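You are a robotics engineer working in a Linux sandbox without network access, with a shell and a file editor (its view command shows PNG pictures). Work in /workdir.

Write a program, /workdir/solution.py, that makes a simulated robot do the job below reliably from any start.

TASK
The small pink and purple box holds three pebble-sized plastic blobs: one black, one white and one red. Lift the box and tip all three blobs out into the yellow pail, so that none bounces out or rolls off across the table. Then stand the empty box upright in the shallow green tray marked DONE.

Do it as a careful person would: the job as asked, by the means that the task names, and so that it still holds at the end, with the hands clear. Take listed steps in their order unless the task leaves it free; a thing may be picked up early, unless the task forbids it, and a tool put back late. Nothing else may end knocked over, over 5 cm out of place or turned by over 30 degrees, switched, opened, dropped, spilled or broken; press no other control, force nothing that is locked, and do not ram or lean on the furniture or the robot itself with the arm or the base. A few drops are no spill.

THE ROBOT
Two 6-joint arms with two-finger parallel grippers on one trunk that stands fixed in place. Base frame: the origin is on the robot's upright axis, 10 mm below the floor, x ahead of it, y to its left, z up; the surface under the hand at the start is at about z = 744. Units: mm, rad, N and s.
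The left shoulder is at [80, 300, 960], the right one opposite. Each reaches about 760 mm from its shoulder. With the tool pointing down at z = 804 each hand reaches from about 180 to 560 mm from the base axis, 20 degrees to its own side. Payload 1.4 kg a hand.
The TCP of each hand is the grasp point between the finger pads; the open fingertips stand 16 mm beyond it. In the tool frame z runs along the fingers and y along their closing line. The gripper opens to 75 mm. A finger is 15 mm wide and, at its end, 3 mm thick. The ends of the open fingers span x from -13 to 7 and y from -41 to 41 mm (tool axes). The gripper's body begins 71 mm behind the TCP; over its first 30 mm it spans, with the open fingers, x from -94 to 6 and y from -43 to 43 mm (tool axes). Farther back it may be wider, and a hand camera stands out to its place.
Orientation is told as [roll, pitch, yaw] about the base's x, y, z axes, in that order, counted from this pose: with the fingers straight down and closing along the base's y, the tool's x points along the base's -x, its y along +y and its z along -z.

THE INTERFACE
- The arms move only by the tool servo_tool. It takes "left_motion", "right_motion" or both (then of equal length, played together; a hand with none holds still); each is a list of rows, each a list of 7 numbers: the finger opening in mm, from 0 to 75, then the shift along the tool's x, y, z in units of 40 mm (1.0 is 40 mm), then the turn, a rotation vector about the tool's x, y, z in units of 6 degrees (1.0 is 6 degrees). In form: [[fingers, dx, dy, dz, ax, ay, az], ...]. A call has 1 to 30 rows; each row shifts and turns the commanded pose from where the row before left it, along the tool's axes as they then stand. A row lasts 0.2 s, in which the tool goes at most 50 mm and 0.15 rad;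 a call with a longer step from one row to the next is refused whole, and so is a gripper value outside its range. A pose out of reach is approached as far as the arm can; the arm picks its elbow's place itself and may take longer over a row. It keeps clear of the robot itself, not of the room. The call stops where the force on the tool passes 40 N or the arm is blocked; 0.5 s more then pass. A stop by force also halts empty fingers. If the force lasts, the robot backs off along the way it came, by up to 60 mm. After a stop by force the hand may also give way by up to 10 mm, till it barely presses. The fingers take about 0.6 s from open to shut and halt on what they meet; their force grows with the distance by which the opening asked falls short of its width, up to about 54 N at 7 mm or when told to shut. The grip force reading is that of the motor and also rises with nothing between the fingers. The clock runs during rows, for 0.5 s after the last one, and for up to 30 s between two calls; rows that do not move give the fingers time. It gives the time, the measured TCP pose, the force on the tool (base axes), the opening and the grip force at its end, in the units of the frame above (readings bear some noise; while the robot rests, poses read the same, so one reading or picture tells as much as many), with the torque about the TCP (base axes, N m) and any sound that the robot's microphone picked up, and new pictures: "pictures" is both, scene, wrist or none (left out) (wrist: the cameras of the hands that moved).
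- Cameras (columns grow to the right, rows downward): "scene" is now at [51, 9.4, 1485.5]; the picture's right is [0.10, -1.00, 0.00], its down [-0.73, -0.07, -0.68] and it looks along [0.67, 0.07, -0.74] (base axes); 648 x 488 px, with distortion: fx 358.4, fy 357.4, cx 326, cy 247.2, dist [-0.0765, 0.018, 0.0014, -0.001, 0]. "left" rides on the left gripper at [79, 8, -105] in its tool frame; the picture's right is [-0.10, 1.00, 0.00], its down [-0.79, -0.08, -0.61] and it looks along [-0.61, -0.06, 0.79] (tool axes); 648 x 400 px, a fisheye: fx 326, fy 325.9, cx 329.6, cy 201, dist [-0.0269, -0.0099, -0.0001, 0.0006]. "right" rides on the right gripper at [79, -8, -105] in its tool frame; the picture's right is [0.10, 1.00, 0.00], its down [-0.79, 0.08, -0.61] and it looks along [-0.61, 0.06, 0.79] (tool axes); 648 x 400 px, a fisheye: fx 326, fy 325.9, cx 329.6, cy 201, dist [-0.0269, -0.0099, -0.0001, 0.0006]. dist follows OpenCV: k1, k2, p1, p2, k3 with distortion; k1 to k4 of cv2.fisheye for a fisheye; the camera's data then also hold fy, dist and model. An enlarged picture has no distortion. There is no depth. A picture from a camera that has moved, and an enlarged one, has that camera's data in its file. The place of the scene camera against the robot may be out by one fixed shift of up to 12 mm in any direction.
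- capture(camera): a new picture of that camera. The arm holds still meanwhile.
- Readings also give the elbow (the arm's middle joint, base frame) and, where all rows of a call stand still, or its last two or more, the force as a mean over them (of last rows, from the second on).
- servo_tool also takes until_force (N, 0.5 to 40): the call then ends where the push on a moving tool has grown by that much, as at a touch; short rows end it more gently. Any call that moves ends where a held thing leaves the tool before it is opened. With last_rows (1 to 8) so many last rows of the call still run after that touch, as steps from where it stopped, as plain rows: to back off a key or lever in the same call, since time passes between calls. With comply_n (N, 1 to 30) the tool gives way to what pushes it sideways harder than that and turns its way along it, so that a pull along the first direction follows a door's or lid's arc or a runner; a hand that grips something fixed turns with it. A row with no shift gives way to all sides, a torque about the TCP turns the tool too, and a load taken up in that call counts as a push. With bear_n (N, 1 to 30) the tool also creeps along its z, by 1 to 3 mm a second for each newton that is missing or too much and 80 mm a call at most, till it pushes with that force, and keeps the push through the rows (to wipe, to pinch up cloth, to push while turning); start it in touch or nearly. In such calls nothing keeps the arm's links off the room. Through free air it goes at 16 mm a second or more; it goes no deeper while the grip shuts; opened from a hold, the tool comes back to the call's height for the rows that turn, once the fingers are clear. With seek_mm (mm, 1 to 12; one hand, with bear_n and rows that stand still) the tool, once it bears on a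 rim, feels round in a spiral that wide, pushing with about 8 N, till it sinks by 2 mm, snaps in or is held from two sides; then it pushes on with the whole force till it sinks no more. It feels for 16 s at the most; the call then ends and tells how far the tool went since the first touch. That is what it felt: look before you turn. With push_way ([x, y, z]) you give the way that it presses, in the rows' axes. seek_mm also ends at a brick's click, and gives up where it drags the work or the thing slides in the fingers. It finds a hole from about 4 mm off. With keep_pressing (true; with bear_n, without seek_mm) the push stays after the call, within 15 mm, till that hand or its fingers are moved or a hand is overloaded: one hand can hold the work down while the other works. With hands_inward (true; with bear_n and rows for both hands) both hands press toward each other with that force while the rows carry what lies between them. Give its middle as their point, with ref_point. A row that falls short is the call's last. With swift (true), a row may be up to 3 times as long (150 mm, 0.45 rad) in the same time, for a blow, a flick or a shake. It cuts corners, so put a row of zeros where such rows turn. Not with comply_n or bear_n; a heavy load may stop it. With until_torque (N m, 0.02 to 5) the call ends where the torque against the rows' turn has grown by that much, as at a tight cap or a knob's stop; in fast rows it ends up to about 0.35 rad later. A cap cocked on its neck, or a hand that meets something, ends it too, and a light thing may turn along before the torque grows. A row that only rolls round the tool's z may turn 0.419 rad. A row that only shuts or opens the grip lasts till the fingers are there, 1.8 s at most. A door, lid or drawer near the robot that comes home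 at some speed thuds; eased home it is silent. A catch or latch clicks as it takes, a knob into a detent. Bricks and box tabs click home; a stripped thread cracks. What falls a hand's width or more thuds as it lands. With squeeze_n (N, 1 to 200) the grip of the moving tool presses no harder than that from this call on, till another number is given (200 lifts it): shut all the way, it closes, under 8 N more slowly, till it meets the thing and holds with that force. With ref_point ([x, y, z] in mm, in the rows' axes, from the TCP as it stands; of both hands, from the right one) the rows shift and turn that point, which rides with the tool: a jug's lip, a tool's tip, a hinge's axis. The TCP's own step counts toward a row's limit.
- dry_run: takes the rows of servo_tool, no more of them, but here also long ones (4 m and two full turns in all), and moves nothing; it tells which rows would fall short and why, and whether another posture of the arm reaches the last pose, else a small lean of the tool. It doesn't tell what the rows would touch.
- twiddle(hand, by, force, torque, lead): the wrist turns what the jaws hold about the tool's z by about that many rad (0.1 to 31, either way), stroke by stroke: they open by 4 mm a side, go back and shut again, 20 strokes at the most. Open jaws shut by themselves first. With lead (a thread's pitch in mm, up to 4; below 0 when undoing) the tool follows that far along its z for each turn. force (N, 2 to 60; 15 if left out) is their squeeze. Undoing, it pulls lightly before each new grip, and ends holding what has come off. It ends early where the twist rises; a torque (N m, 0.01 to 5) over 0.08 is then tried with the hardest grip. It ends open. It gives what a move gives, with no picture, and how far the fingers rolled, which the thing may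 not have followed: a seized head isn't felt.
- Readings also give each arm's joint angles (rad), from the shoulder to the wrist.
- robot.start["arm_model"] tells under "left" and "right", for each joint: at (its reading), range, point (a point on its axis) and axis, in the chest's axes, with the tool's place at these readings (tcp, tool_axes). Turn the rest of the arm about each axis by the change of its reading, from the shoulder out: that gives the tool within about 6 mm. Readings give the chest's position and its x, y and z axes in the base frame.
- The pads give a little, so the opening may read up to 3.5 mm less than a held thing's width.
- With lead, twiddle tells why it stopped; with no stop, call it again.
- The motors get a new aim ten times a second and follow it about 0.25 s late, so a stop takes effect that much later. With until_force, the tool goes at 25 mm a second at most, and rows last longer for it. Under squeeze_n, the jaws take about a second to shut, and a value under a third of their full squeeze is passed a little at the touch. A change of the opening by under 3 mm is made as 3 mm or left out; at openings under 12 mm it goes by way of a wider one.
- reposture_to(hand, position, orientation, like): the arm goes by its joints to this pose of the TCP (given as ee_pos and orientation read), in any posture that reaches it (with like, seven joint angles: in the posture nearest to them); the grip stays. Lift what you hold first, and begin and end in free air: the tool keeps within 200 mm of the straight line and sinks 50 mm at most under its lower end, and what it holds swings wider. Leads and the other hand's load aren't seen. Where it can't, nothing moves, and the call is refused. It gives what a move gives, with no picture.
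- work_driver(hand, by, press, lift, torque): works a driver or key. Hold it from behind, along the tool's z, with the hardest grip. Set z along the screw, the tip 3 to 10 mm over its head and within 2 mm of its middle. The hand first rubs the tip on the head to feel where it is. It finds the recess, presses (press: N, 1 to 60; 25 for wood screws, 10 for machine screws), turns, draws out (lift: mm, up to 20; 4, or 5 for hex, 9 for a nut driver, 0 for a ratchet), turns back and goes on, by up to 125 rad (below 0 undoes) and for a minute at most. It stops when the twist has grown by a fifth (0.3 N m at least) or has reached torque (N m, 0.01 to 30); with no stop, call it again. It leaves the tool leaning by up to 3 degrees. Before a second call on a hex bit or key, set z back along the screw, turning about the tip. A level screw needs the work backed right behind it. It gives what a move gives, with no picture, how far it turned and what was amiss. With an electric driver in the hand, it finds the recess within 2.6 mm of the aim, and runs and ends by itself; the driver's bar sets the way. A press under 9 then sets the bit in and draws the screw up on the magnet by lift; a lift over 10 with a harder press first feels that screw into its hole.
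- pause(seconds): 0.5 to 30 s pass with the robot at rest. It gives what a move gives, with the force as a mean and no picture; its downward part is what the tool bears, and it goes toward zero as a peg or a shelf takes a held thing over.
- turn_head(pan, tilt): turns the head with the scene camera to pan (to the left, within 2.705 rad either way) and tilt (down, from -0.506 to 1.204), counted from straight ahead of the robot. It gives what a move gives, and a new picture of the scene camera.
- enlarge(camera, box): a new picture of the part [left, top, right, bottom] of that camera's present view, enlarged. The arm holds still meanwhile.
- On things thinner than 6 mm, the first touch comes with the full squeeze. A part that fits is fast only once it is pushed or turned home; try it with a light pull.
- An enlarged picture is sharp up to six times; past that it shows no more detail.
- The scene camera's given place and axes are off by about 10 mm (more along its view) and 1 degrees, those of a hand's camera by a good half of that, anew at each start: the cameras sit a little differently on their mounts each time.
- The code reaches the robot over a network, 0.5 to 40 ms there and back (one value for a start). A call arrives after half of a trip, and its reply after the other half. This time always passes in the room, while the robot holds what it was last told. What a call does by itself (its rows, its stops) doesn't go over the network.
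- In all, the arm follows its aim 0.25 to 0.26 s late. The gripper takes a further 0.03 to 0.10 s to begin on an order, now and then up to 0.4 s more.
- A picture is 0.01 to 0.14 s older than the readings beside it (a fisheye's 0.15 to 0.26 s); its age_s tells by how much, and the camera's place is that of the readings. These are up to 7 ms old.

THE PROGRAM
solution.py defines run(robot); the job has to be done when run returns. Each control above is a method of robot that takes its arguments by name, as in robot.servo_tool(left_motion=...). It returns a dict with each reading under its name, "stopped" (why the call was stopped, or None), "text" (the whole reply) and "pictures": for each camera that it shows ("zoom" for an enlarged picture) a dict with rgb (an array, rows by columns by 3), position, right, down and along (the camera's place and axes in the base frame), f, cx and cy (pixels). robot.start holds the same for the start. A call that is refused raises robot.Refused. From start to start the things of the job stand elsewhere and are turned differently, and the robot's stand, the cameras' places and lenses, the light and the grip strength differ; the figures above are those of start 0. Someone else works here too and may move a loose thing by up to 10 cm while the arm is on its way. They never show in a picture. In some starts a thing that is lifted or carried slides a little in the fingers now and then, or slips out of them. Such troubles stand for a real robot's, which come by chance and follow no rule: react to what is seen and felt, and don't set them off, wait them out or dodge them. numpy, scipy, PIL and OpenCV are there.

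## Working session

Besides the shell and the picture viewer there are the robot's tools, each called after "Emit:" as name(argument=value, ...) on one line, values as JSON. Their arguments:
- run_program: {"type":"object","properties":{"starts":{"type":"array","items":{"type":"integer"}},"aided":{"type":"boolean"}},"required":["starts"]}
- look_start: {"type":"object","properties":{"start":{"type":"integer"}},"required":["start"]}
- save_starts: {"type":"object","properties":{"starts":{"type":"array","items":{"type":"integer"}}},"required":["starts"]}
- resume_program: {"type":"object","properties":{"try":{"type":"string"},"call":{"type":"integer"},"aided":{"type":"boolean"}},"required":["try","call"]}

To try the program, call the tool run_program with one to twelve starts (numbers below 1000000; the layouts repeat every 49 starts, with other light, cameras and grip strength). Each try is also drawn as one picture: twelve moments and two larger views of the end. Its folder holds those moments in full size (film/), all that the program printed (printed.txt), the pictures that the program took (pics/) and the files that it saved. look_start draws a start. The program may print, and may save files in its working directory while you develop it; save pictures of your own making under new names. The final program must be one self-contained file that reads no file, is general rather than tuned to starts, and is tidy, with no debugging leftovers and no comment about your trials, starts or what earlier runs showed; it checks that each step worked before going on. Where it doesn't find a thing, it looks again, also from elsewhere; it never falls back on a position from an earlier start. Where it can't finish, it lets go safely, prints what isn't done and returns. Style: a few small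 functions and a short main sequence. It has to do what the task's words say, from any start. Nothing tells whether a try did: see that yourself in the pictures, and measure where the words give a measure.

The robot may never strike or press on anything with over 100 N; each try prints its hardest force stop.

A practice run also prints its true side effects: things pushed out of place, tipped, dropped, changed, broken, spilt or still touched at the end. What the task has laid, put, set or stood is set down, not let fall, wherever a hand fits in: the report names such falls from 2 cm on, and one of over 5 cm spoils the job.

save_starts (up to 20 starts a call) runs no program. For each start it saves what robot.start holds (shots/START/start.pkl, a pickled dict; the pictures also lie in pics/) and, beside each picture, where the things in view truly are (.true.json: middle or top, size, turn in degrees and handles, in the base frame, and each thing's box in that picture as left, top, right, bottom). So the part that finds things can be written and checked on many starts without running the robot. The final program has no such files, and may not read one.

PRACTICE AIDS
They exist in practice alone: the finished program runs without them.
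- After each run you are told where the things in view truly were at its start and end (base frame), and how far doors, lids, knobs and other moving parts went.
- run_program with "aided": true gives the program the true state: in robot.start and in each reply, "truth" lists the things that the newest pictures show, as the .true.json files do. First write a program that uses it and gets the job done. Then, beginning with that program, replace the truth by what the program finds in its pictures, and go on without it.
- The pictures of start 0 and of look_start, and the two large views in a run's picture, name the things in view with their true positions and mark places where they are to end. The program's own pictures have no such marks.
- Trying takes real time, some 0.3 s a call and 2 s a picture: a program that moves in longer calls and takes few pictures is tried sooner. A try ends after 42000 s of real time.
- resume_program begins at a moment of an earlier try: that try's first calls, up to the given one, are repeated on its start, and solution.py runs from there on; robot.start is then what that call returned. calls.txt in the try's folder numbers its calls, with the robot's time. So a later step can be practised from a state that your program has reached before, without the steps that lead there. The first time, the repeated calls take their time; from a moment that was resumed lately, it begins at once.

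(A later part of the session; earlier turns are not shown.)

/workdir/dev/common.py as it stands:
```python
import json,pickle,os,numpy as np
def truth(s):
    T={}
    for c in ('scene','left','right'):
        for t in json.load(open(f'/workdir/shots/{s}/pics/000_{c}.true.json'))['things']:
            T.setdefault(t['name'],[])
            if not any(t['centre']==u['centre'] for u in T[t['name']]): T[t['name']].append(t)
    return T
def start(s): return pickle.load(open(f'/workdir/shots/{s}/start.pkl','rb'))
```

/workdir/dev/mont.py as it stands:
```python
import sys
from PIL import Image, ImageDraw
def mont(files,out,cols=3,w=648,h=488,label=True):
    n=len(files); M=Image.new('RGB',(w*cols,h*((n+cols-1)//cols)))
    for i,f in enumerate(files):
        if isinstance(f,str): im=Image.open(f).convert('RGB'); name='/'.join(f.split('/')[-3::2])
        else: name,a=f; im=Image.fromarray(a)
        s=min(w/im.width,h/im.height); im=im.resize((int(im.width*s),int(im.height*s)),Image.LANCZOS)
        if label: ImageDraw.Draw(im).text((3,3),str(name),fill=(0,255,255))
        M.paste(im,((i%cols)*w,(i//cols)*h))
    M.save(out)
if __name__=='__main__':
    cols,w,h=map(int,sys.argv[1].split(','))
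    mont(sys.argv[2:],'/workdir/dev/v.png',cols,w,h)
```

View /workdir/dev/v.png

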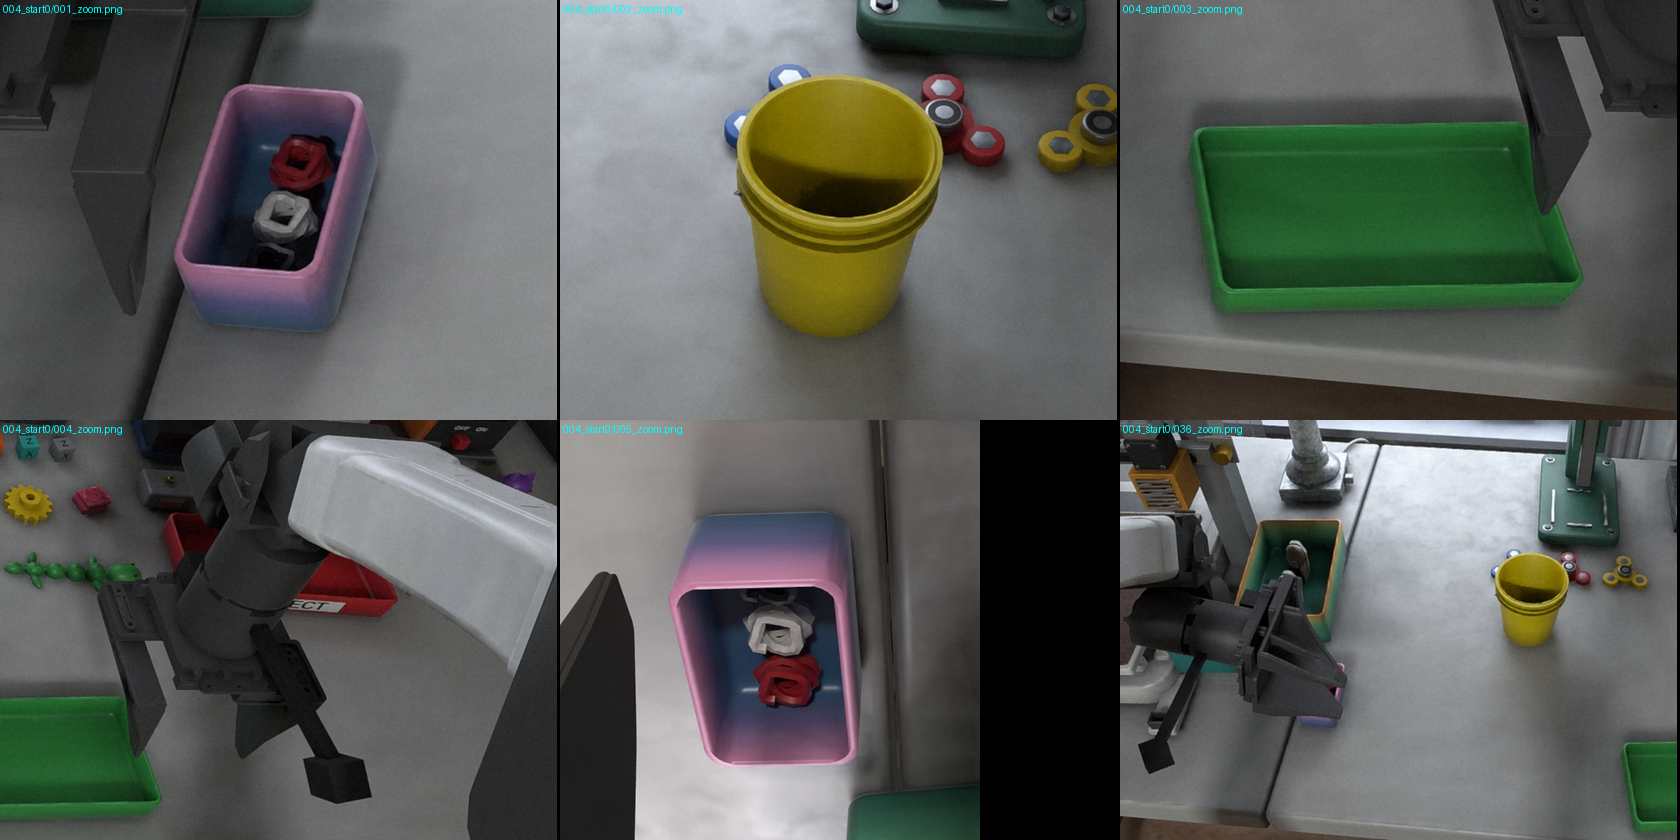

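```bash
cd /workdir && cat > dev/kin.py <<'E'
import numpy as np
from scipy.spatial.transform import Rotation as Rot
SIDE={'left':1,'right':-1}
DOWN=np.diag([-1.,1.,-1.])
UPPER,FORE,BEND,LINK=264.0,252.2,0.2402,74.0
WRIST=np.array([-44.,0.,-166.3])
def rot(v): return Rot.from_rotvec(v).as_matrix()
def rz(a): return rot(np.multiply.outer(a,[0,0,1.]))
def ry(a): return rot(np.multiply.outer(a,[0,1.,0]))
def rx(a): return rot(np.multiply.outer(a,[1.,0,0]))
def ik(hand,p,R):
    """swing, shoulder, elbow, pitch, side, roll ; reach"""
    w=p+R@WRIST-[60,300*SIDE[hand],960]
    a=np.arctan2(w[...,1],w[...,0])
    L=rz(-a)@R
    z=L[...,2]
    side=np.arcsin(np.clip(z[...,1],-1,1))
    e=np.arctan2(z[...,0],z[...,2])%(2*np.pi)
    u=np.hypot(w[...,0],w[...,1])-20-LINK*np.sin(e); v=w[...,2]-LINK*np.cos(e)
    d=np.hypot(u,v)
    k=np.arccos(np.clip((d*d-UPPER**2-FORE**2)/(2*UPPER*FORE),-1,1))
    sh=np.arctan2(u,v)-np.arctan2(FORE*np.sin(k),UPPER+FORE*np.cos(k))
    n=np.stack([np.cos(e),0*e,-np.sin(e)],-1)
    roll=np.arctan2(-(L[...,1]*n).sum(-1),(L[...,0]*n).sum(-1))
    return np.stack([a,sh,k+BEND,e-sh-k-BEND,side,roll],-1),d
def fk(hand,q):
    a,sh,el,pi,side,roll=q
    e=sh+el+pi
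    u=20+UPPER*np.sin(sh)+FORE*np.sin(sh+el-BEND)+LINK*np.sin(e)
    v=UPPER*np.cos(sh)+FORE*np.cos(sh+el-BEND)+LINK*np.cos(e)
    R=rz(a)@ry(e)@rx(-side)@rz(roll)
    return np.array([60+u*np.cos(a),300*SIDE[hand]+u*np.sin(a),960+v])-R@WRIST,R
def pose(r,h): return np.array(r[h+'_ee_pos']),Rot.from_euler('xyz',r[h+'_orientation']).as_matrix()@DOWN
class Arm:
    def __init__(s,robot,hand):
        s.robot,s.hand,s.r=robot,hand,robot.start; s.p,s.R=pose(s.r,hand); s.g=75 if s.r[hand+'_opening']>60 else 0
    def follow(s,poses,step=30,turn=.1,wait=0,**kw):
        rows=[]
        for p,R in poses:
            rv=Rot.from_matrix(s.R.T@R).as_rotvec(); d=p-s.p
            n=int(max(1,np.ceil(max(np.linalg.norm(d)/step,np.linalg.norm(rv)/turn))))
            for i in range(n):
                rows.append([s.g,*(s.R.T@d/n/40),*(np.degrees(rv)/n/6)]); s.R=s.R@rot(rv/n)
            s.p=np.array(p,float)
        rows+=[[s.g,0,0,0,0,0,0]]*wait
        rows=np.array(rows,float).tolist()
        pic=kw.pop('pictures','none')
        for i in range(0,len(rows),30):
            s.r=s.robot.servo_tool(**{s.hand+'_motion':rows[i:i+30]},pictures=pic if i+30>=len(rows) else 'none',**kw)
            if s.r['stopped']:
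                print('STOP',s.r['stopped']); s.p,s.R=pose(s.r,s.hand); break
        return s.r
    def go(s,p,R,**kw): return s.follow([(np.array(p,float),R)],**kw)
    def goj(s,p,R,**kw):
        q0=ik(s.hand,s.p,s.R)[0]; q1=ik(s.hand,np.array(p,float),R)[0]
        n=int(np.abs(q1-q0).max()/.07)+1
        return s.follow([fk(s.hand,q0+(q1-q0)*(i+1)/n) for i in range(n)],step=48,turn=.14,**kw)
    def err(s):
        p,R=pose(s.r,s.hand); return np.round(p-s.p,1),np.round(np.degrees(Rot.from_matrix(R@s.R.T).as_rotvec()),1)
E
cd dev; python3 -c "
from kin import *
np.set_printoptions(precision=3,suppress=True)
for h,r in (('left',{'left_ee_pos':[384.9, 190.3, 956.5],'left_orientation':[-1.358, -0.004, -0.004]}),('left',{'left_ee_pos':[395.8, 178.8, 888.0],'left_orientation':[-0.012, -0.005, -0.002]}),('right',{'right_ee_pos':[397.8, -303.9, 884.4],'right_orientation':[-0.009, -0.005, -0.001]})):
    p,R=pose(r,h); q,d=ik(h,p,R); print(q,d,fk(h,q)[0],np.abs(fk(h,q)[1]-R).max())
"
cat kin.py > ../solution.py; cat >> ../solution.py <<'E'
import pickle, cv2
def proj(c,P):
    X=(np.atleast_2d(P)-c['position'])@np.array([c['right'],c['down'],c['along']]).T
    return X[:,:2]/X[:,2:]*c['f']+[c['cx'],c['cy']]
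def run(robot):
    L=Arm(robot,'left'); out=[]
    c=robot.turn_head(pan=0.1,tilt=0.95)['pictures']['scene']
    P=np.array([420,60,960.]); v=P-c['position']; v/=np.linalg.norm(v)
    L.go([396,200,930],DOWN)
    def frame(y,z):
        z=np.array(z,float); z-=y*(y@z); z/=np.linalg.norm(z); return np.c_[np.cross(y,z),y,z]
    Rs=[frame(-v,[.3,-1,0]), frame(v,[.3,-1,0])]
    for q in ([-.3,.6,1.7,.5,-1.2,-1.4],[-.3,.6,1.7,-.6,-1.2,1.0],[-.3,.6,1.7,-.6,-1.2,-.5],[-.3,.6,1.7,-.6,-1.2,-2.0],[-.6,.3,2.3,-1.3,0,1.57],[-.6,.3,2.3,-1.3,0,0]):
        p,R=fk('left',q); r=L.goj(p,R,wait=2,pictures='wrist'); print(p,L.err(),r['left_joint angles'])
        u=proj(c,p+R@[-10,0,-90])[0]
        z=robot.enlarge(camera='scene',box=[int(u[0]-100),int(u[1]-75),int(u[0]+100),int(u[1]+75)])
        out.append((pose(r,'left'),z['pictures']['zoom']))
    pickle.dump(out,open('out.pkl','wb'))
E
python3 -c "
from kin import *
for q in ([-.3,.6,1.7,.5,-1.2,-1.4],[-.3,.6,1.7,-.6,-1.2,1.0],[-.3,.6,1.7,-.6,-1.2,-.5],[-.3,.6,1.7,-.6,-1.2,-2.0],[-.6,.3,2.3,-1.3,0,1.57],[-.6,.3,2.3,-1.3,0,0]): print(fk('left',q)[0],fk('left',q)[1][:,1])"
```

```text
[ 0.142  0.688  1.577  1.465 -1.314  0.608] 405.13500724183075 [384.9 190.3 956.5] 1.5525775109992423e-16
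[-0.305  0.523  1.53   1.081 -0.01  -0.303] 412.6563125333537 [395.8 178.8 888. ] 2.7582103268031233e-16
[-0.006  0.466  1.63   1.04  -0.009 -0.005] 396.5229202825289 [ 397.8 -303.9  884.4] 3.3306690738754696e-16
[407.0666357   13.94889395 968.48847929] [-0.81814403  0.3175499  -0.4793771 ]
[5.49333378e+02 4.30362985e-01 1.01409847e+03] [0.63851539 0.00741993 0.76957328]
[ 489.96417416   -3.24921283 1006.36128981] [ 0.8098586   0.08234718 -0.58081666]
[ 478.24434732   -6.79803622 1065.08230024] [-0.52394113  0.00423009 -0.85174398]
[ 503.5022988    49.89538175 1097.48089148] [-0.2203266   0.15169839  0.96355788]
[ 488.36445985    6.94010563 1055.11809283] [0.56464247 0.82533561 0.        ]
```

Emit:
run_program(starts=[0])

```text
start 0: the program ran to its end; ended at 44 s after 16 calls; force stops 0; side effects: none; picture: runs/005_start0/film.png
truly, at the start (base frame, mm): small printed box middle [499.0, 266.0, 763.0], turned 2.0 degrees; small pail middle [658.0, 13.0, 795.0], turned 116.0 degrees; purge blob middle [500.0, 266.0, 755.0], turned -88.0 degrees; purge blob middle [523.0, 267.0, 755.0], turned -88.0 degrees; purge blob middle [479.0, 265.0, 755.0], turned -88.0 degrees; print tray middle [434.0, -219.0, 759.0], turned 98.0 degrees; open printer console cover middle [514.0, 405.0, 831.0], turned to -0.0 degrees (shut 0.0, open 150.0); open printer start button middle [536.0, 378.0, 816.0], slid to -0.0 (shut 0.0, open 3.0); open printer stop button middle [536.0, 378.0, 789.0], slid to -0.0 (shut 0.0, open 3.0); doll shoe middle [649.0, 354.0, 780.0], turned -88.0 degrees; green flexi lizard second link middle [655.0, -296.0, 750.0], turned to -0.0 degrees (shut 0.0, open 28.0); green flexi lizard first link middle [656.0, -317.0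, 750.0], turned to 0.0 degrees (shut 0.0, open 28.0); green flexi lizard third link middle [655.0, -275.0, 749.0], turned to -0.0 degrees (shut 0.0, open 28.0); flexi lizard middle [657.0, -346.0, 753.0], turned -88.0 degrees; green flexi lizard fourth link middle [654.0, -254.0, 749.0], turned to 0.0 degrees (shut 0.0, open 28.0); green flexi lizard fifth link middle [654.0, -233.0, 748.0], turned to -0.0 degrees (shut 0.0, open 28.0)
truly, at the end (base frame, mm): small printed box middle [499.0, 266.0, 763.0], turned 2.0 degrees; small pail middle [658.0, 13.0, 795.0], turned 116.0 degrees; print tray middle [434.0, -219.0, 759.0], turned 98.0 degrees; green flexi lizard second link middle [655.0, -296.0, 750.0], turned to -0.0 degrees (shut 0.0, open 28.0); green flexi lizard first link middle [656.0, -317.0, 750.0], turned to 0.0 degrees (shut 0.0, open 28.0); green flexi lizard third link middle [655.0, -275.0, 749.0], turned to -0.0 degrees (shut 0.0, open 28.0); flexi lizard middle [657.0, -346.0, 753.0], turned -88.0 degrees; green flexi lizard fourth link middle [654.0, -254.0, 749.0], turned to 0.0 degrees (shut 0.0, open 28.0); green flexi lizard fifth link middle [654.0, -233.0, 748.0], turned to -0.0 degrees (shut 0.0, open 28.0); print tray middle [681.0, -499.0, 759.0], turned -88.0 degrees; gear wheel middle [744.0, -257.0, 753.0], turned -88.0 degrees; failed print middle [758.0, -328.0, 751.0], turned -68.0 degrees; sensor housing middle [779.0, -411.0, 756.0], turned -88.0 degrees; red fidget spinner ball bearing middle [768.0, -41.0, 756.0], slid to 0.0 (shut 0.0, open 7.0); fidget spinner middle [772.0, 44.0, 749.0], turned -88.0 degrees; fidget spinner middle [775.0, -41.0, 749.0], turned -88.0 degrees
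truly, parts that move: open printer console cover turns from 0 (shut) to 150 (open) degrees: -0 at the start, -0 to -0 on the way, -0 at the end; open printer start button slides from 0 (shut) to 3 (open) mm: -0 at the start, -0 to -0 on the way, -0 at the end; open printer stop button slides from 0 (shut) to 3 (open) mm: -0 at the start, -0 to -0 on the way, -0 at the end; green flexi lizard second link turns from 0 (shut) to 28 (open) degrees: -0 at the start, -0 to -0 on the way, -0 at the end; green flexi lizard first link turns from 0 (shut) to 28 (open) degrees: 0 at the start, 0 to 0 on the way, 0 at the end; green flexi lizard third link turns from 0 (shut) to 28 (open) degrees: -0 at the start, -0 to -0 on the way, -0 at the end; green flexi lizard fourth link turns from 0 (shut) to 28 (open) degrees: 0 at the start, 0 to 0 on the way, 0 at the end; green flexi lizard fifth link turns from 0 (shut) to 28 (open) degrees: -0 at the start, -0 to -0 on the way, -0 at the end
[407.0666357   13.94889395 968.48847929] (array([2.7, 1. , 0.7]), array([ 0.4, -0.9,  0.5])) [0.297, 0.595, 0.0, 1.698, 0.492, 0.382, 1.403]
[5.49333378e+02 4.30362985e-01 1.01409847e+03] (array([0.2, 0.5, 0.1]), array([-0. ,  0.6,  0.4])) [0.3, 0.597, 0.0, 1.703, -0.6, 0.377, -0.99]
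[ 489.96417416   -3.24921283 1006.36128981] (array([ 0.8, -0.5,  1.8]), array([-0.2, -0.6,  0.2])) [0.3, 0.597, 0.0, 1.702, -0.613, 0.375, 0.501]
[ 478.24434732   -6.79803622 1065.08230024] (array([0.3, 0.3, 1.1]), array([-0.1, -0.2,  0.3])) [0.3, 0.597, 0.0, 1.702, -0.606, 0.374, 2.004]
[ 503.5022988    49.89538175 1097.48089148] (array([ 2.4, -0.3, -5.6]), array([ 0.3,  0.9, -0. ])) [0.597, 0.307, 0.0, 2.297, -1.288, 1.569, -1.566]
[ 488.36445985    6.94010563 1055.11809283] (array([ 0.7, -0.7, -2.8]), array([0.5, 0.1, 0.2])) [0.602, 0.305, 0.0, 2.297, -1.295, 1.574, -0.007]
```

```bash
cd /workdir/dev && cat > t.py <<'E'
import pickle,cv2,numpy as np
from mont import mont
def proj(c,P):
    X=(np.atleast_2d(P)-c['position'])@np.array([c['right'],c['down'],c['along']]).T
    return X[:,:2]/X[:,2:]*c['f']+[c['cx'],c['cy']]
o=pickle.load(open('../runs/005_start0/out.pkl','rb')); ims=[]
for i,((p,R),c) in enumerate(o):
    im=(255*(c['rgb']/255.)**.6).astype(np.uint8).copy()
    v=R.T@(p-c['position']); side=abs(v[1])>abs(v[0])
    for a in range(-100,101,25):
        for z in range(-200,26,25):
            P=[a,0,z] if side else [-44,a,z]
            u=proj(c,p+R@P)[0].astype(int); cv2.circle(im,tuple(map(int,u)),2,(255,0,0) if a==0 or z==0 else (0,255,255) if z%100==0 else (255,255,0),-1)
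    ims.append((f'{i} {"xz" if side else "yz"}',im))
mont(ims,'v.png',3,600,452)
E
python3 t.py
```

```text
(no output)
```

View /workdir/dev/v.png

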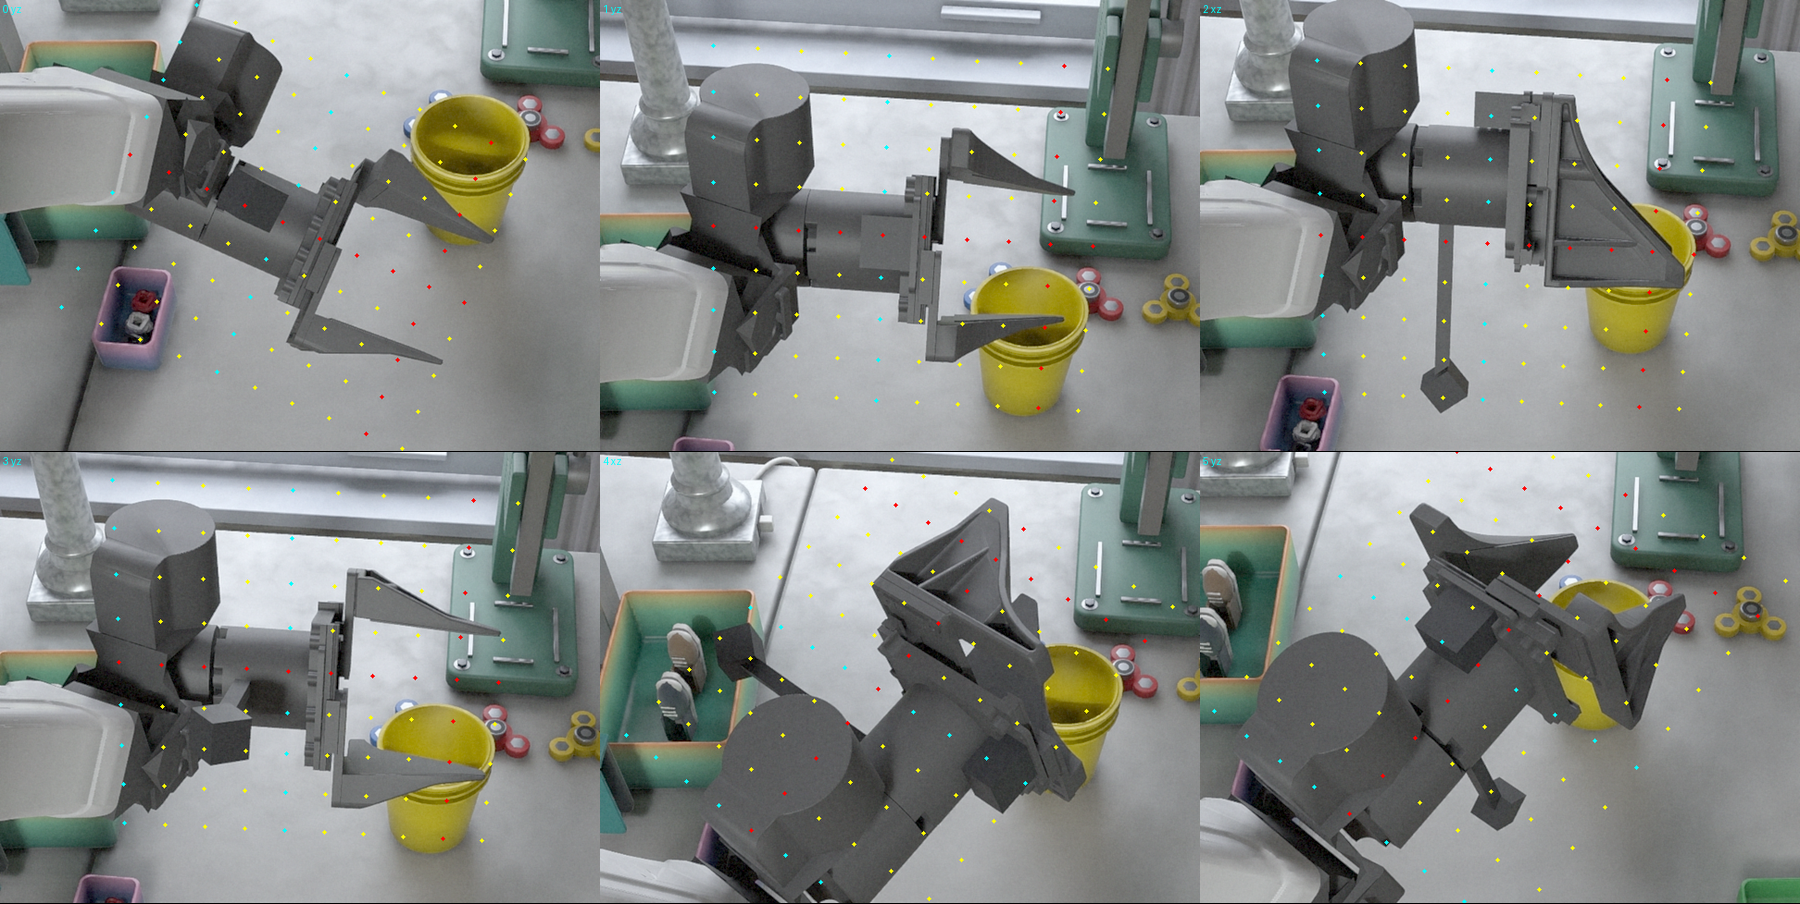

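```bash
cd /workdir/dev && cat > reach.py <<'E'
from kin import *
from scipy.ndimage import binary_dilation
np.set_printoptions(precision=2,suppress=True,linewidth=200)
TAB=735
SPH=np.array([[86,8,-114,17],[50,5,-116,6],[15,2,-116,6],[-44,0,-110,33],[-44,0,-166,35],[-85,38,-66,14],[-85,-38,-66,14],[-3,38,-62,13],[-3,-38,-62,13],[-44,38,-55,15],[-44,-38,-55,15],[-80,0,-95,18]],float)
def margin(hand,p,R,pail):
    q,d=ik(hand,p,R)
    m=np.minimum.reduce([(514-d)/100,1.536-abs(q[...,3]),1.536-abs(q[...,4])-.08,2.059-abs(q[...,5]),2.9-q[...,2],2.05-q[...,1]])
    C=p[...,None,:]+np.einsum('...ij,kj->...ki',R,SPH[:,:3])
    gap=np.hypot(np.maximum(np.linalg.norm(C[...,:2]-pail,axis=-1)-46,0),np.maximum(C[...,2]-TAB-100,0))-SPH[:,3]
    gap=np.minimum(gap,C[...,2]-TAB-SPH[:,3]-10).min(-1)
    return m,gap,q
def pour_pose(th,s,phi,tilt,psi,lipw):
    d=np.array([np.cos(phi),np.sin(phi),0]); ax=np.cross([0,0,1],d)
    B=rz(psi)@rot(np.multiply.outer(tilt,ax))
    lip=np.array([37*np.sign(d[0]),np.clip(d[1]/abs(d[0])*40,-22,22),0])
    return lipw+B@(np.array([s,0,-14])-lip),B@ry(-th)@DOWN
if __name__=='__main__':
  Ds=np.arange(360,781,40); print('th s phi',Ds)
  tl=np.arange(50,151,5); ps=np.arange(-180,180,3)
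  T,P=np.meshgrid(np.radians(tl),np.radians(ps),indexing='ij')
  for th,s,phi in [(45,-15,0),(45,-15,25),(45,-15,45),(45,-15,65),(35,-15,45),(25,-15,45),(0,-15,45),(0,15,180),(0,15,135),(20,15,135),(-20,15,180),(-20,15,150),(-35,15,180),(-35,15,150),(-45,15,180),(-45,15,150),(-45,15,125)]:
    res=[]
    for D in Ds:
        pail=np.array([60+D,300.]); p,R=pour_pose(np.radians(th),s,np.radians(phi),T,P,np.array([*pail,TAB+120])+np.multiply.outer(38*np.maximum(np.cos(T),0),[0,0,1]))
        m,g,q=margin('left',p,R,pail); ok=(m>.03)&(g>8)
        best='    -  '
        for i0 in range(0,12):
            cur=ok[i0]; last=None
            for i in range(i0,len(tl)):
                for k in range(60): cur=(cur|np.roll(cur,1)|np.roll(cur,-1))&(ok[i] if k>1 else True)
                if not cur.any(): break
                last=tl[i]
            if last and last>95: best=f'{tl[i0]:3d}-{last:3d}'; break
        res.append(best)
    print(f'{th:3d} {s:3d} {phi:3d}',' '.join(res))
E
python3 reach.py
```

```text
th s phi [360 400 440 480 520 560 600 640 680 720 760]Traceback (most recent call last):
  File "/workdir/dev/reach.py", line 25, in <module>
    pail=np.array([60+D,300.]); p,R=pour_pose(np.radians(th),s,np.radians(phi),T,P,np.array([*pail,TAB+120])+np.multiply.outer(38*np.maximum(np.cos(T),0),[0,0,1]))
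                                    ~~~~~~~~~^^^^^^^^^^^^^^^^^^^^^^^^^^^^^^^^^^^^^^^^^^^^^^^^^^^^^^^^^^^^^^^^^^^^^^^^^^^^^^^^^^^^^^^^^^^^^^^^^^^^^^^^^^^^^^^^^^^^^^
  File "/workdir/dev/reach.py", line 15, in pour_pose
    B=rz(psi)@rot(np.multiply.outer(tilt,ax))
      ~~^^^^^
  File "/workdir/dev/kin.py", line 8, in rz
    def rz(a): return rot(np.multiply.outer(a,[0,0,1.]))
                      ~~~^^^^^^^^^^^^^^^^^^^^^^^^^^^^^^^
  File "/workdir/dev/kin.py", line 7, in rot
    def rot(v): return Rot.from_rotvec(v).as_matrix()
                       ~~~~~~~~~~~~~~~^^^
  File "scipy/spatial/transform/_rotation.pyx", line 1280, in scipy.spatial.transform._rotation.Rotation.from_rotvec
ValueError: Expected `rot_vec` to have shape (3,) or (N, 3), got (21, 120, 3)
```

```bash
cd /workdir/dev && sed -i 's/^def rot(v):.*/def rot(v): v=np.asarray(v,float); return Rot.from_rotvec(v.reshape(-1,3)).as_matrix().reshape(v.shape+(3,))/' kin.py && python3 reach.py; python3 -c "
from common import *
print(sorted(int(np.hypot(*(np.array(truth(s)['small pail'][0]['centre'][:2])-[60,300]))) for s in range(49)))
print(sorted(int(np.hypot(*(np.array(truth(s)['print tray'][0]['centre'][:2])-[60,300]))) for s in range(49)))
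print(sorted(int(np.hypot(*(np.array(truth(s)['print tray'][0]['centre'][:2])-[60,-300]))) for s in range(49)))
"
```

```text
th s phi [360 400 440 480 520 560 600 640 680 720 760]
 45 -15   0  50-130  50-125  50-125  50-125  60-125  75-125  95-120     -       -       -       -  
 45 -15  25  50-125  50-125  50-125  50-125  50-125  50-120  65-125  75-115     -       -       -  
 45 -15  45  50-115  50-120  50-120  50-115  50-120  50-120  50-120  55-115  70-110  80-100     -  
 45 -15  65  50-105  50-110  50-110  50-110  50-110  50-110  50-110  50-110  50-110  60-105  80-105
 35 -15  45  50-110  50-110  50-110  50-110  50-110  50-110  50-110  55-110  65-105     -       -  
 25 -15  45  50-100  50-100  50-100  50-105  50-100  50-100  50-100  55-100     -       -       -  
  0 -15  45     -       -       -       -       -       -       -       -       -       -       -  
  0  15 180     -       -       -       -       -       -    50-100  55-105  65-115  75-115  95-115
  0  15 135     -       -       -       -       -    50-100  50-105  50-115  60-125  70-130  90-115
 20  15 135     -       -       -       -       -       -       -    50-105  50-105  65-105     -  
-20  15 180  50-105  50-110  50-110  50-110  50-115  55-115  65-120  75-125  80-135  90-135 105-135
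-20  15 150  50-105  50-105  50-110  50-110  50-110  50-115  55-120  65-125  75-135  85-140 100-140
-35  15 180  50-120  50-125  50-125  50-125  65-125  70-130  80-135  85-135  95-145 105-145     -  
-35  15 150  50-120  50-120  50-120  50-120  50-125  50-125  60-130  75-135  85-145  95-145     -  
-45  15 180  50-130  50-135  50-135  50-135  70-135  80-140  85-140  95-145 100-150     -       -  
-45  15 150  50-130  50-130  50-130  50-130  50-135  50-135  50-140  80-145  90-150 105-150     -  
-45  15 125  50-115  50-120  50-120  50-120  50-125  50-130  50-130  50-140  50-150  65-150  90-150
[441, 462, 499, 508, 509, 510, 512, 514, 515, 519, 523, 533, 535, 537, 538, 540, 541, 551, 552, 554, 557, 561, 563, 564, 564, 566, 573, 573, 577, 577, 590, 592, 592, 592, 593, 600, 606, 607, 611, 615, 619, 633, 634, 658, 660, 661, 663, 668, 690]
[475, 527, 529, 556, 560, 562, 567, 576, 576, 577, 577, 579, 584, 586, 589, 602, 605, 613, 617, 621, 621, 622, 624, 624, 631, 636, 638, 639, 643, 643, 647, 651, 659, 663, 664, 668, 672, 677, 691, 693, 696, 697, 697, 698, 699, 704, 713, 728, 741]
[317, 348, 351, 360, 367, 375, 375, 382, 384, 386, 392, 395, 416, 416, 424, 430, 432, 432, 434, 434, 435, 444, 444, 447, 451, 464, 469, 470, 471, 476, 476, 483, 491, 502, 506, 507, 511, 511, 517, 522, 532, 535, 536, 540, 555, 560, 569, 579, 588]
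```

```bash
cd /workdir/dev && cat > vis.py <<'E'
import numpy as np, cv2
class View:
    def __init__(s,pic):
        s.rgb=pic['rgb']; s.p=np.array(pic['position'],float)
        U,_,V=np.linalg.svd(np.array([pic['right'],pic['down'],pic['along']],float).T); s.R=U@V
        s.f=np.array([pic['f'],pic.get('fy',pic['f'])]); s.c=np.array([pic['cx'],pic['cy']])
        s.fish=pic.get('model')=='fisheye'; s.k=np.array(pic.get('dist',np.zeros(5)),float)
    def project(s,P):
        X=(np.asarray(P,float)-s.p)@s.R
        if s.fish:
            r=np.linalg.norm(X[...,:2],axis=-1,keepdims=True)+1e-9; t=np.arctan2(r,X[...,2:])
            xy=X[...,:2]/r*t*np.polyval([*s.k[3::-1],1],np.minimum(t*t,2.))
        else:
            xy=X[...,:2]/np.maximum(X[...,2:],1.); r2=np.minimum((xy**2).sum(-1,keepdims=True),2.); k1,k2,p1,p2,k3=s.k
            xy=xy*(1+k1*r2+k2*r2**2+k3*r2**3+2*(xy*[p2,p1]).sum(-1,keepdims=True))+r2*[p2,p1]
        return xy*s.f+s.c
E
cat > t.py <<'E'
from common import *; from vis import *; from kin import *; from mont import mont
np.set_printoptions(precision=2,suppress=True,linewidth=200)
ims=[]
for s in range(49):
    d=start(s);T=truth(s)
    v=View(d['pictures']['left']); u=v.project(T['small printed box'][0]['centre']).astype(int)
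    im=cv2.getRectSubPix(v.rgb,(200,200),(float(u[0]),float(u[1]))); cv2.circle(im,(100,100),2,(0,255,0),-1)
    ims.append((s,im))
mont(ims,'v.png',10,180,180)
print(sorted(start(s)['pictures']['left']['f'] for s in range(49))[::6],sorted(start(s)['pictures']['scene']['f'] for s in range(49))[::6])
for s in range(0,49,7):
    d=start(s); p,R=pose(d,'left'); v=View(d['pictures']['left']); print(R.T@(v.p-p),(R.T@v.R)[:,2],d['pictures']['scene']['position'],d['chest position'])
E
python3 t.py
```

```text
[326.0, 326.0, 326.0, 326.0, 326.0, 326.0, 326.0, 326.0, 326.0] [270.5, 293.3, 301.3, 315.6, 327.5, 336.0, 349.0, 357.7, 368.3]
[  79.      7.57 -103.96] [-0.61 -0.06  0.79] [  51.     9.4 1485.5] [0.0, -0.1, 960.1]
[  78.86    7.55 -103.75] [-0.61 -0.06  0.79] [  47.2   -2.7 1479.8] [0.1, -0.1, 960.0]
[  79.1     7.69 -103.79] [-0.61 -0.06  0.79] [  54.3  -12.2 1490.8] [0.1, -0.0, 960.1]
[  79.12    7.62 -103.88] [-0.61 -0.06  0.79] [  24.4   29.5 1462.7] [0.1, -0.1, 959.9]
[  79.17    7.77 -103.87] [-0.61 -0.06  0.79] [  34.   -29.2 1470.9] [-0.1, 0.1, 959.9]
[  79.21    7.67 -103.61] [-0.61 -0.06  0.79] [  44.3    1.1 1476.2] [-0.1, 0.2, 960.1]
[  79.09    7.66 -103.72] [-0.61 -0.06  0.79] [  33.8  -16.6 1467.3] [0.1, 0.2, 959.9]
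```

View /workdir/dev/v.png

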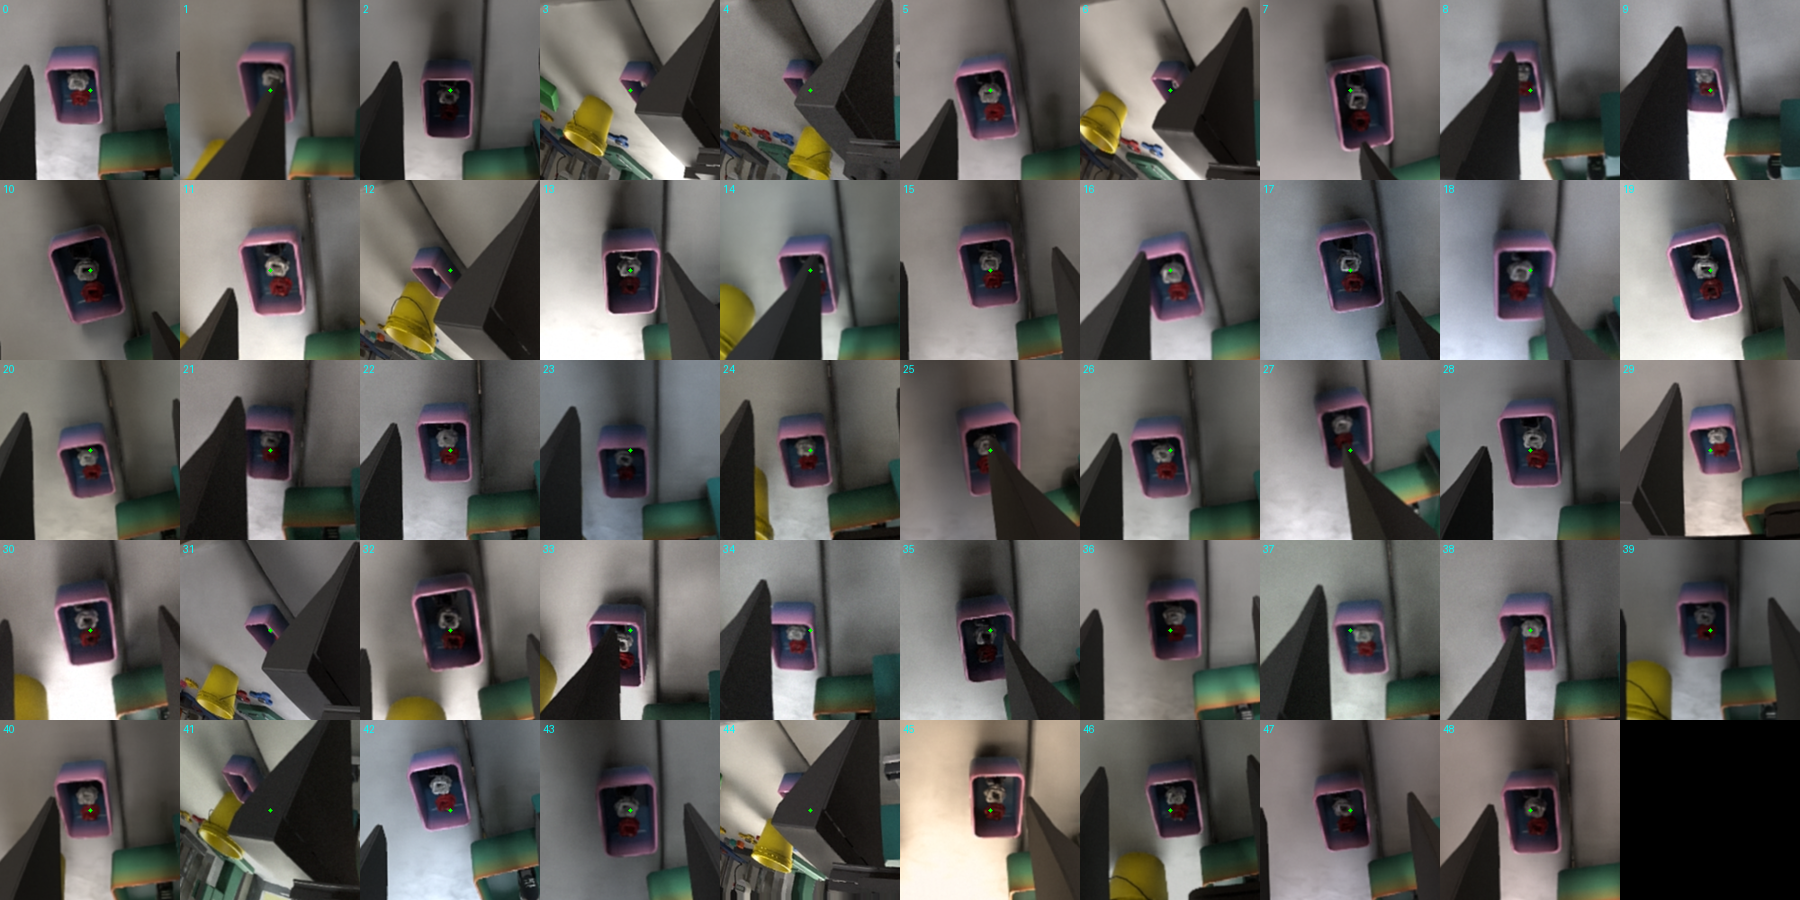

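```bash
cd /workdir/dev && cat >> vis.py <<'E'
    def rays(s,uv):
        uv=np.asarray(uv,float).reshape(-1,1,2); K=np.array([[s.f[0],0,s.c[0]],[0,s.f[1],s.c[1]],[0,0,1]])
        xy=(cv2.fisheye.undistortPoints if s.fish else cv2.undistortPoints)(uv,K,s.k)[:,0]
        return np.c_[xy,np.ones(len(xy))]@s.R.T
    def drop(s,uv,z):
        r=s.rays(uv); return s.p+r*((z-s.p[2])/np.minimum(r[:,2:],-1e-3))
from kin import rot,rz
def sample(im,uv):
    uv=np.asarray(uv,np.float32); return cv2.remap(im,uv[...,0],uv[...,1],cv2.INTER_LINEAR,borderMode=cv2.BORDER_REPLICATE)
def balanced(v,tab=735):
    im=v.rgb.astype(np.float32)
    g=np.stack(np.meshgrid(np.arange(350,700,8.),np.arange(-400,400,8.),[tab]),-1).reshape(-1,3)
    u=v.project(g); ok=(u>0).all(1)&(u<im.shape[1::-1]).all(1)
    c=sample(im,u[ok][None])[0]; c=c[(c.max(1)<245)&(c.min(1)>15)]; c=c[c.sum(1)>=np.percentile(c.sum(1),40)]
    w=np.median(c/c.mean(1,keepdims=True),0)
    return im/w
def pink(im): r,g,b=np.moveaxis(im,-1,0); return np.minimum(r-g,2*(b-g))
def yellow(im): r,g,b=np.moveaxis(im,-1,0); return np.minimum(r,g)-b-np.abs(r-1.1*g)
def green(im): r,g,b=np.moveaxis(im,-1,0); return g-np.maximum(r,b)
def rrect(L,W,r,step=3.):
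    P=[];N=[]
    for k,(sx,sy) in enumerate(((1,1),(-1,1),(-1,-1),(1,-1))):
        c=np.array([sx*(L/2-r),sy*(W/2-r),0]); a0=k*np.pi/2; n=np.array([np.cos(a0),np.sin(a0),0]); t=np.array([-n[1],n[0],0])
        for d in np.arange(-((W,L)[k%2]-2*r)+step/2,0,step): P.append(c+n*r+t*d);N.append(n)
        for a in a0+np.pi/8*np.arange(.5,4): n=np.array([np.cos(a),np.sin(a),0]);P.append(c+n*r);N.append(n)
    return np.array(P),np.array(N)
def box_outline(eye,r=8,wall=3.,dz=.6):
    P,N=rrect(76,50,r); P=P-[0,0,dz]; I=P-wall*N; T=np.cross([0,0,1],N)
    far=((eye-P)*N).sum(1)<0; near=((eye-I)*N).sum(1)>0
    return np.r_[P[far],I[near]],np.r_[T[far],-T[near]]
def fit(v,score,outline,p,R,sig=(50,50,15,.06,.06,1),reach=(10,6,4,2,2),dbg=None):
    """reach in mm"""
    p0,R0=p,R; sig=np.array(sig); x=np.zeros(6)
    score=cv2.GaussianBlur(np.maximum(score,0),(0,0),1.)
    for rch in reach:
        P,T=outline(R.T@(v.p-p))
        at=lambda x,P: v.project(p0+x[:3]+P@(rot(x[3:])@R0).T)
        u=at(x,P); t=at(x,P+.1*T)-u; t/=np.linalg.norm(t,axis=1,keepdims=True)+1e-12; n=t[:,::-1]*[-1,1]
        px=v.f[0]/np.linalg.norm(v.p-p); w=max(rch*px,3); k=np.arange(-w,w,.25)
        S=np.mean([sample(score,(u+a*t)[:,None]+k[:,None]*n[:,None]) for a in np.linspace(-1,1,3)*px],0)
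        G=-cv2.GaussianBlur(np.gradient(S,.25,axis=1),(17,1),3)
        j=G.argmax(1); g=G.max(1); ok=(g>.25*np.percentile(g,80))&(j>0)&(j<len(k)-1)&(g>.5)
        e=u+k[j,None]*n
        res=lambda x:((at(x,P)-e)*n).sum(1)
        for it in range(6):
            r=res(x); J=np.array([(res(x+d)-r)/d.sum() for d in np.diag([.1]*3+[1e-3]*3)]).T
            sc=max(1.0,w/1.5**(it+1)); W=ok/(1+(r/sc)**2)**2/1.5**2/max(1,rch/2)**2
            H=J.T@(W[:,None]*J)+np.diag(sig**-2.)
            x=x-np.linalg.solve(H,J.T@(W*r)+x/sig**2)
        p,R=p0+x[:3],rot(x[3:])@R0
    r=res(x); good=ok&(np.abs(r)<max(1.,.6*px))
    if dbg is not None: dbg.update(u=at(x,P),e=e,good=good,r=r/px,cov=np.linalg.inv(H),P=P,ok=ok)
    return p,R,good.mean()
def draw(v,dbg,sc=3):
    u=dbg['u']; lo=np.maximum(u.min(0)-15,0).astype(int); hi=(u.max(0)+15).astype(int)
    im=cv2.resize(np.ascontiguousarray(v.rgb[lo[1]:hi[1],lo[0]:hi[0]]),None,fx=sc,fy=sc,interpolation=cv2.INTER_CUBIC)
    for a,g in zip(u,dbg['good']): cv2.circle(im,tuple(map(int,(a-lo+.5)*sc)),2,(0,255,255) if g else (255,0,0),-1)
    return im
E
cat > t.py <<'E'
from common import *; from vis import *; from kin import *; from mont import mont
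np.set_printoptions(precision=2,suppress=True,linewidth=200)
o=pickle.load(open('../runs/004_start0/out.pkl','rb')); ims=[]
for i in (0,4):
    v=View(o[i]['pictures']['zoom']); im=balanced(v); S=pink(im)
    m=cv2.GaussianBlur(S/(im.mean(2)+20),(0,0),1)>.25; yx=np.argwhere(m); Q=v.drop(yx[:,::-1],780)[:,:2]
    c=(np.percentile(Q,1,0)+np.percentile(Q,99,0))/2; print(c)
    for r,wall in ((6,3),(8,3),(10,3),(8,2),(8,2.5),(8,3.5),(8,4)):
        d={}; p,R,q=fit(v,S,lambda e:box_outline(e,r,wall),np.array([*c,780]),np.eye(3),dbg=d); print(r,wall,p,np.degrees(Rot.from_matrix(R).as_rotvec()),q,np.abs(d['r'][d['ok']]).mean())
        if (r,wall)==(8,3): ims+=[(i,draw(v,d,2)),(i,np.dstack([np.clip(S*4,0,255).astype(np.uint8)]*3))]
mont(ims,'v.png',4,400,450)
for s in (3,4,6,12,31,41,44,27,42): d=start(s); print(s,d['left_force'],d['left_orientation'],d['left_joint angles'])
E
python3 t.py
```

```text
[500.5  263.85]
6 3 [503.13 264.95 780.33] [ 0.19 -0.53  0.57] 0.8690476190476191 0.19780060832637897
8 3 [503.95 265.4  779.06] [ 0.45 -0.68  0.59] 0.9743589743589743 0.07176509726073814
10 3 [502.75 264.74 780.9 ] [ 0.18 -0.59  0.58] 0.9594594594594594 0.08506426596781955
8 2 [511.4  269.87 768.27] [-0.39 -0.91  0.41] 0.9871794871794872 0.08203067098051224
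8 2.5 [507.56 267.56 773.86] [ 0.01 -0.79  0.47] 1.0 0.07061909936433278
8 3.5 [499.54 262.79 785.52] [ 0.66 -0.5   0.65] 0.9743589743589743 0.09129711452424862
8 4 [494.78 259.96 792.57] [ 0.8  -0.23  0.7 ] 0.9358974358974359 0.11267501649397559
[490.74 254.97]
6 3 [498.13 252.99 775.62] [ 0.11  1.68 -3.24] 0.8571428571428571 0.18582641609223105
8 3 [498.17 252.98 775.59] [ 0.08  1.68 -3.27] 0.9871794871794872 0.06270869601512734
10 3 [497.93 253.06 775.88] [ 0.17  1.68 -3.24] 0.9864864864864865 0.07112795824640922
8 2 [502.02 251.34 771.55] [ 0.6   1.33 -3.13] 0.9615384615384616 0.07393386335132951
8 2.5 [500.   252.19 773.71] [ 0.46  1.52 -3.17] 1.0 0.05632976400878933
8 3.5 [496.09 253.85 777.81] [-0.    1.9  -3.31] 0.9615384615384616 0.07664542909013317
8 4 [493.93 254.73 780.13] [-0.01  2.15 -3.37] 0.9358974358974359 0.10715081601771956
3 [-0.8, -0.5, -0.3] [0.014, 0.0, 0.002] [-0.815, 0.476, 0.0, 1.607, 1.047, 1.58, -0.813]
4 [0.7, -0.5, -0.2] [0.002, -0.003, 0.002] [-0.827, 0.456, 0.0, 1.639, 1.042, 1.569, -0.827]
6 [-0.3, 0.0, -0.2] [0.021, -0.009, 0.0] [-0.777, 0.475, 0.0, 1.602, 1.044, 1.58, -0.775]
12 [0.0, -0.3, 0.2] [0.014, 0.0, 0.004] [-0.792, 0.452, 0.0, 1.609, 1.068, 1.581, -0.789]
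31 [-0.3, -0.5, -0.7] [0.016, -0.002, 0.003] [-0.757, 0.471, 0.0, 1.614, 1.045, 1.581, -0.754]
41 [-0.5, 0.5, 0.4] [0.016, 0.0, 0.0] [-0.888, 0.436, 0.0, 1.648, 1.045, 1.581, -0.888]
44 [-0.5, 0.2, -1.3] [0.01, 0.0, 0.004] [-0.92, 0.445, 0.0, 1.656, 1.033, 1.578, -0.916]
27 [-0.1, 0.1, -0.7] [0.007, -0.011, -0.01] [0.005, 0.461, 0.0, 1.58, 1.091, 1.578, -0.005]
42 [-0.5, -0.1, -0.4] [0.005, -0.007, -0.002] [-0.005, 0.454, 0.0, 1.569, 1.112, 1.576, -0.005]
```

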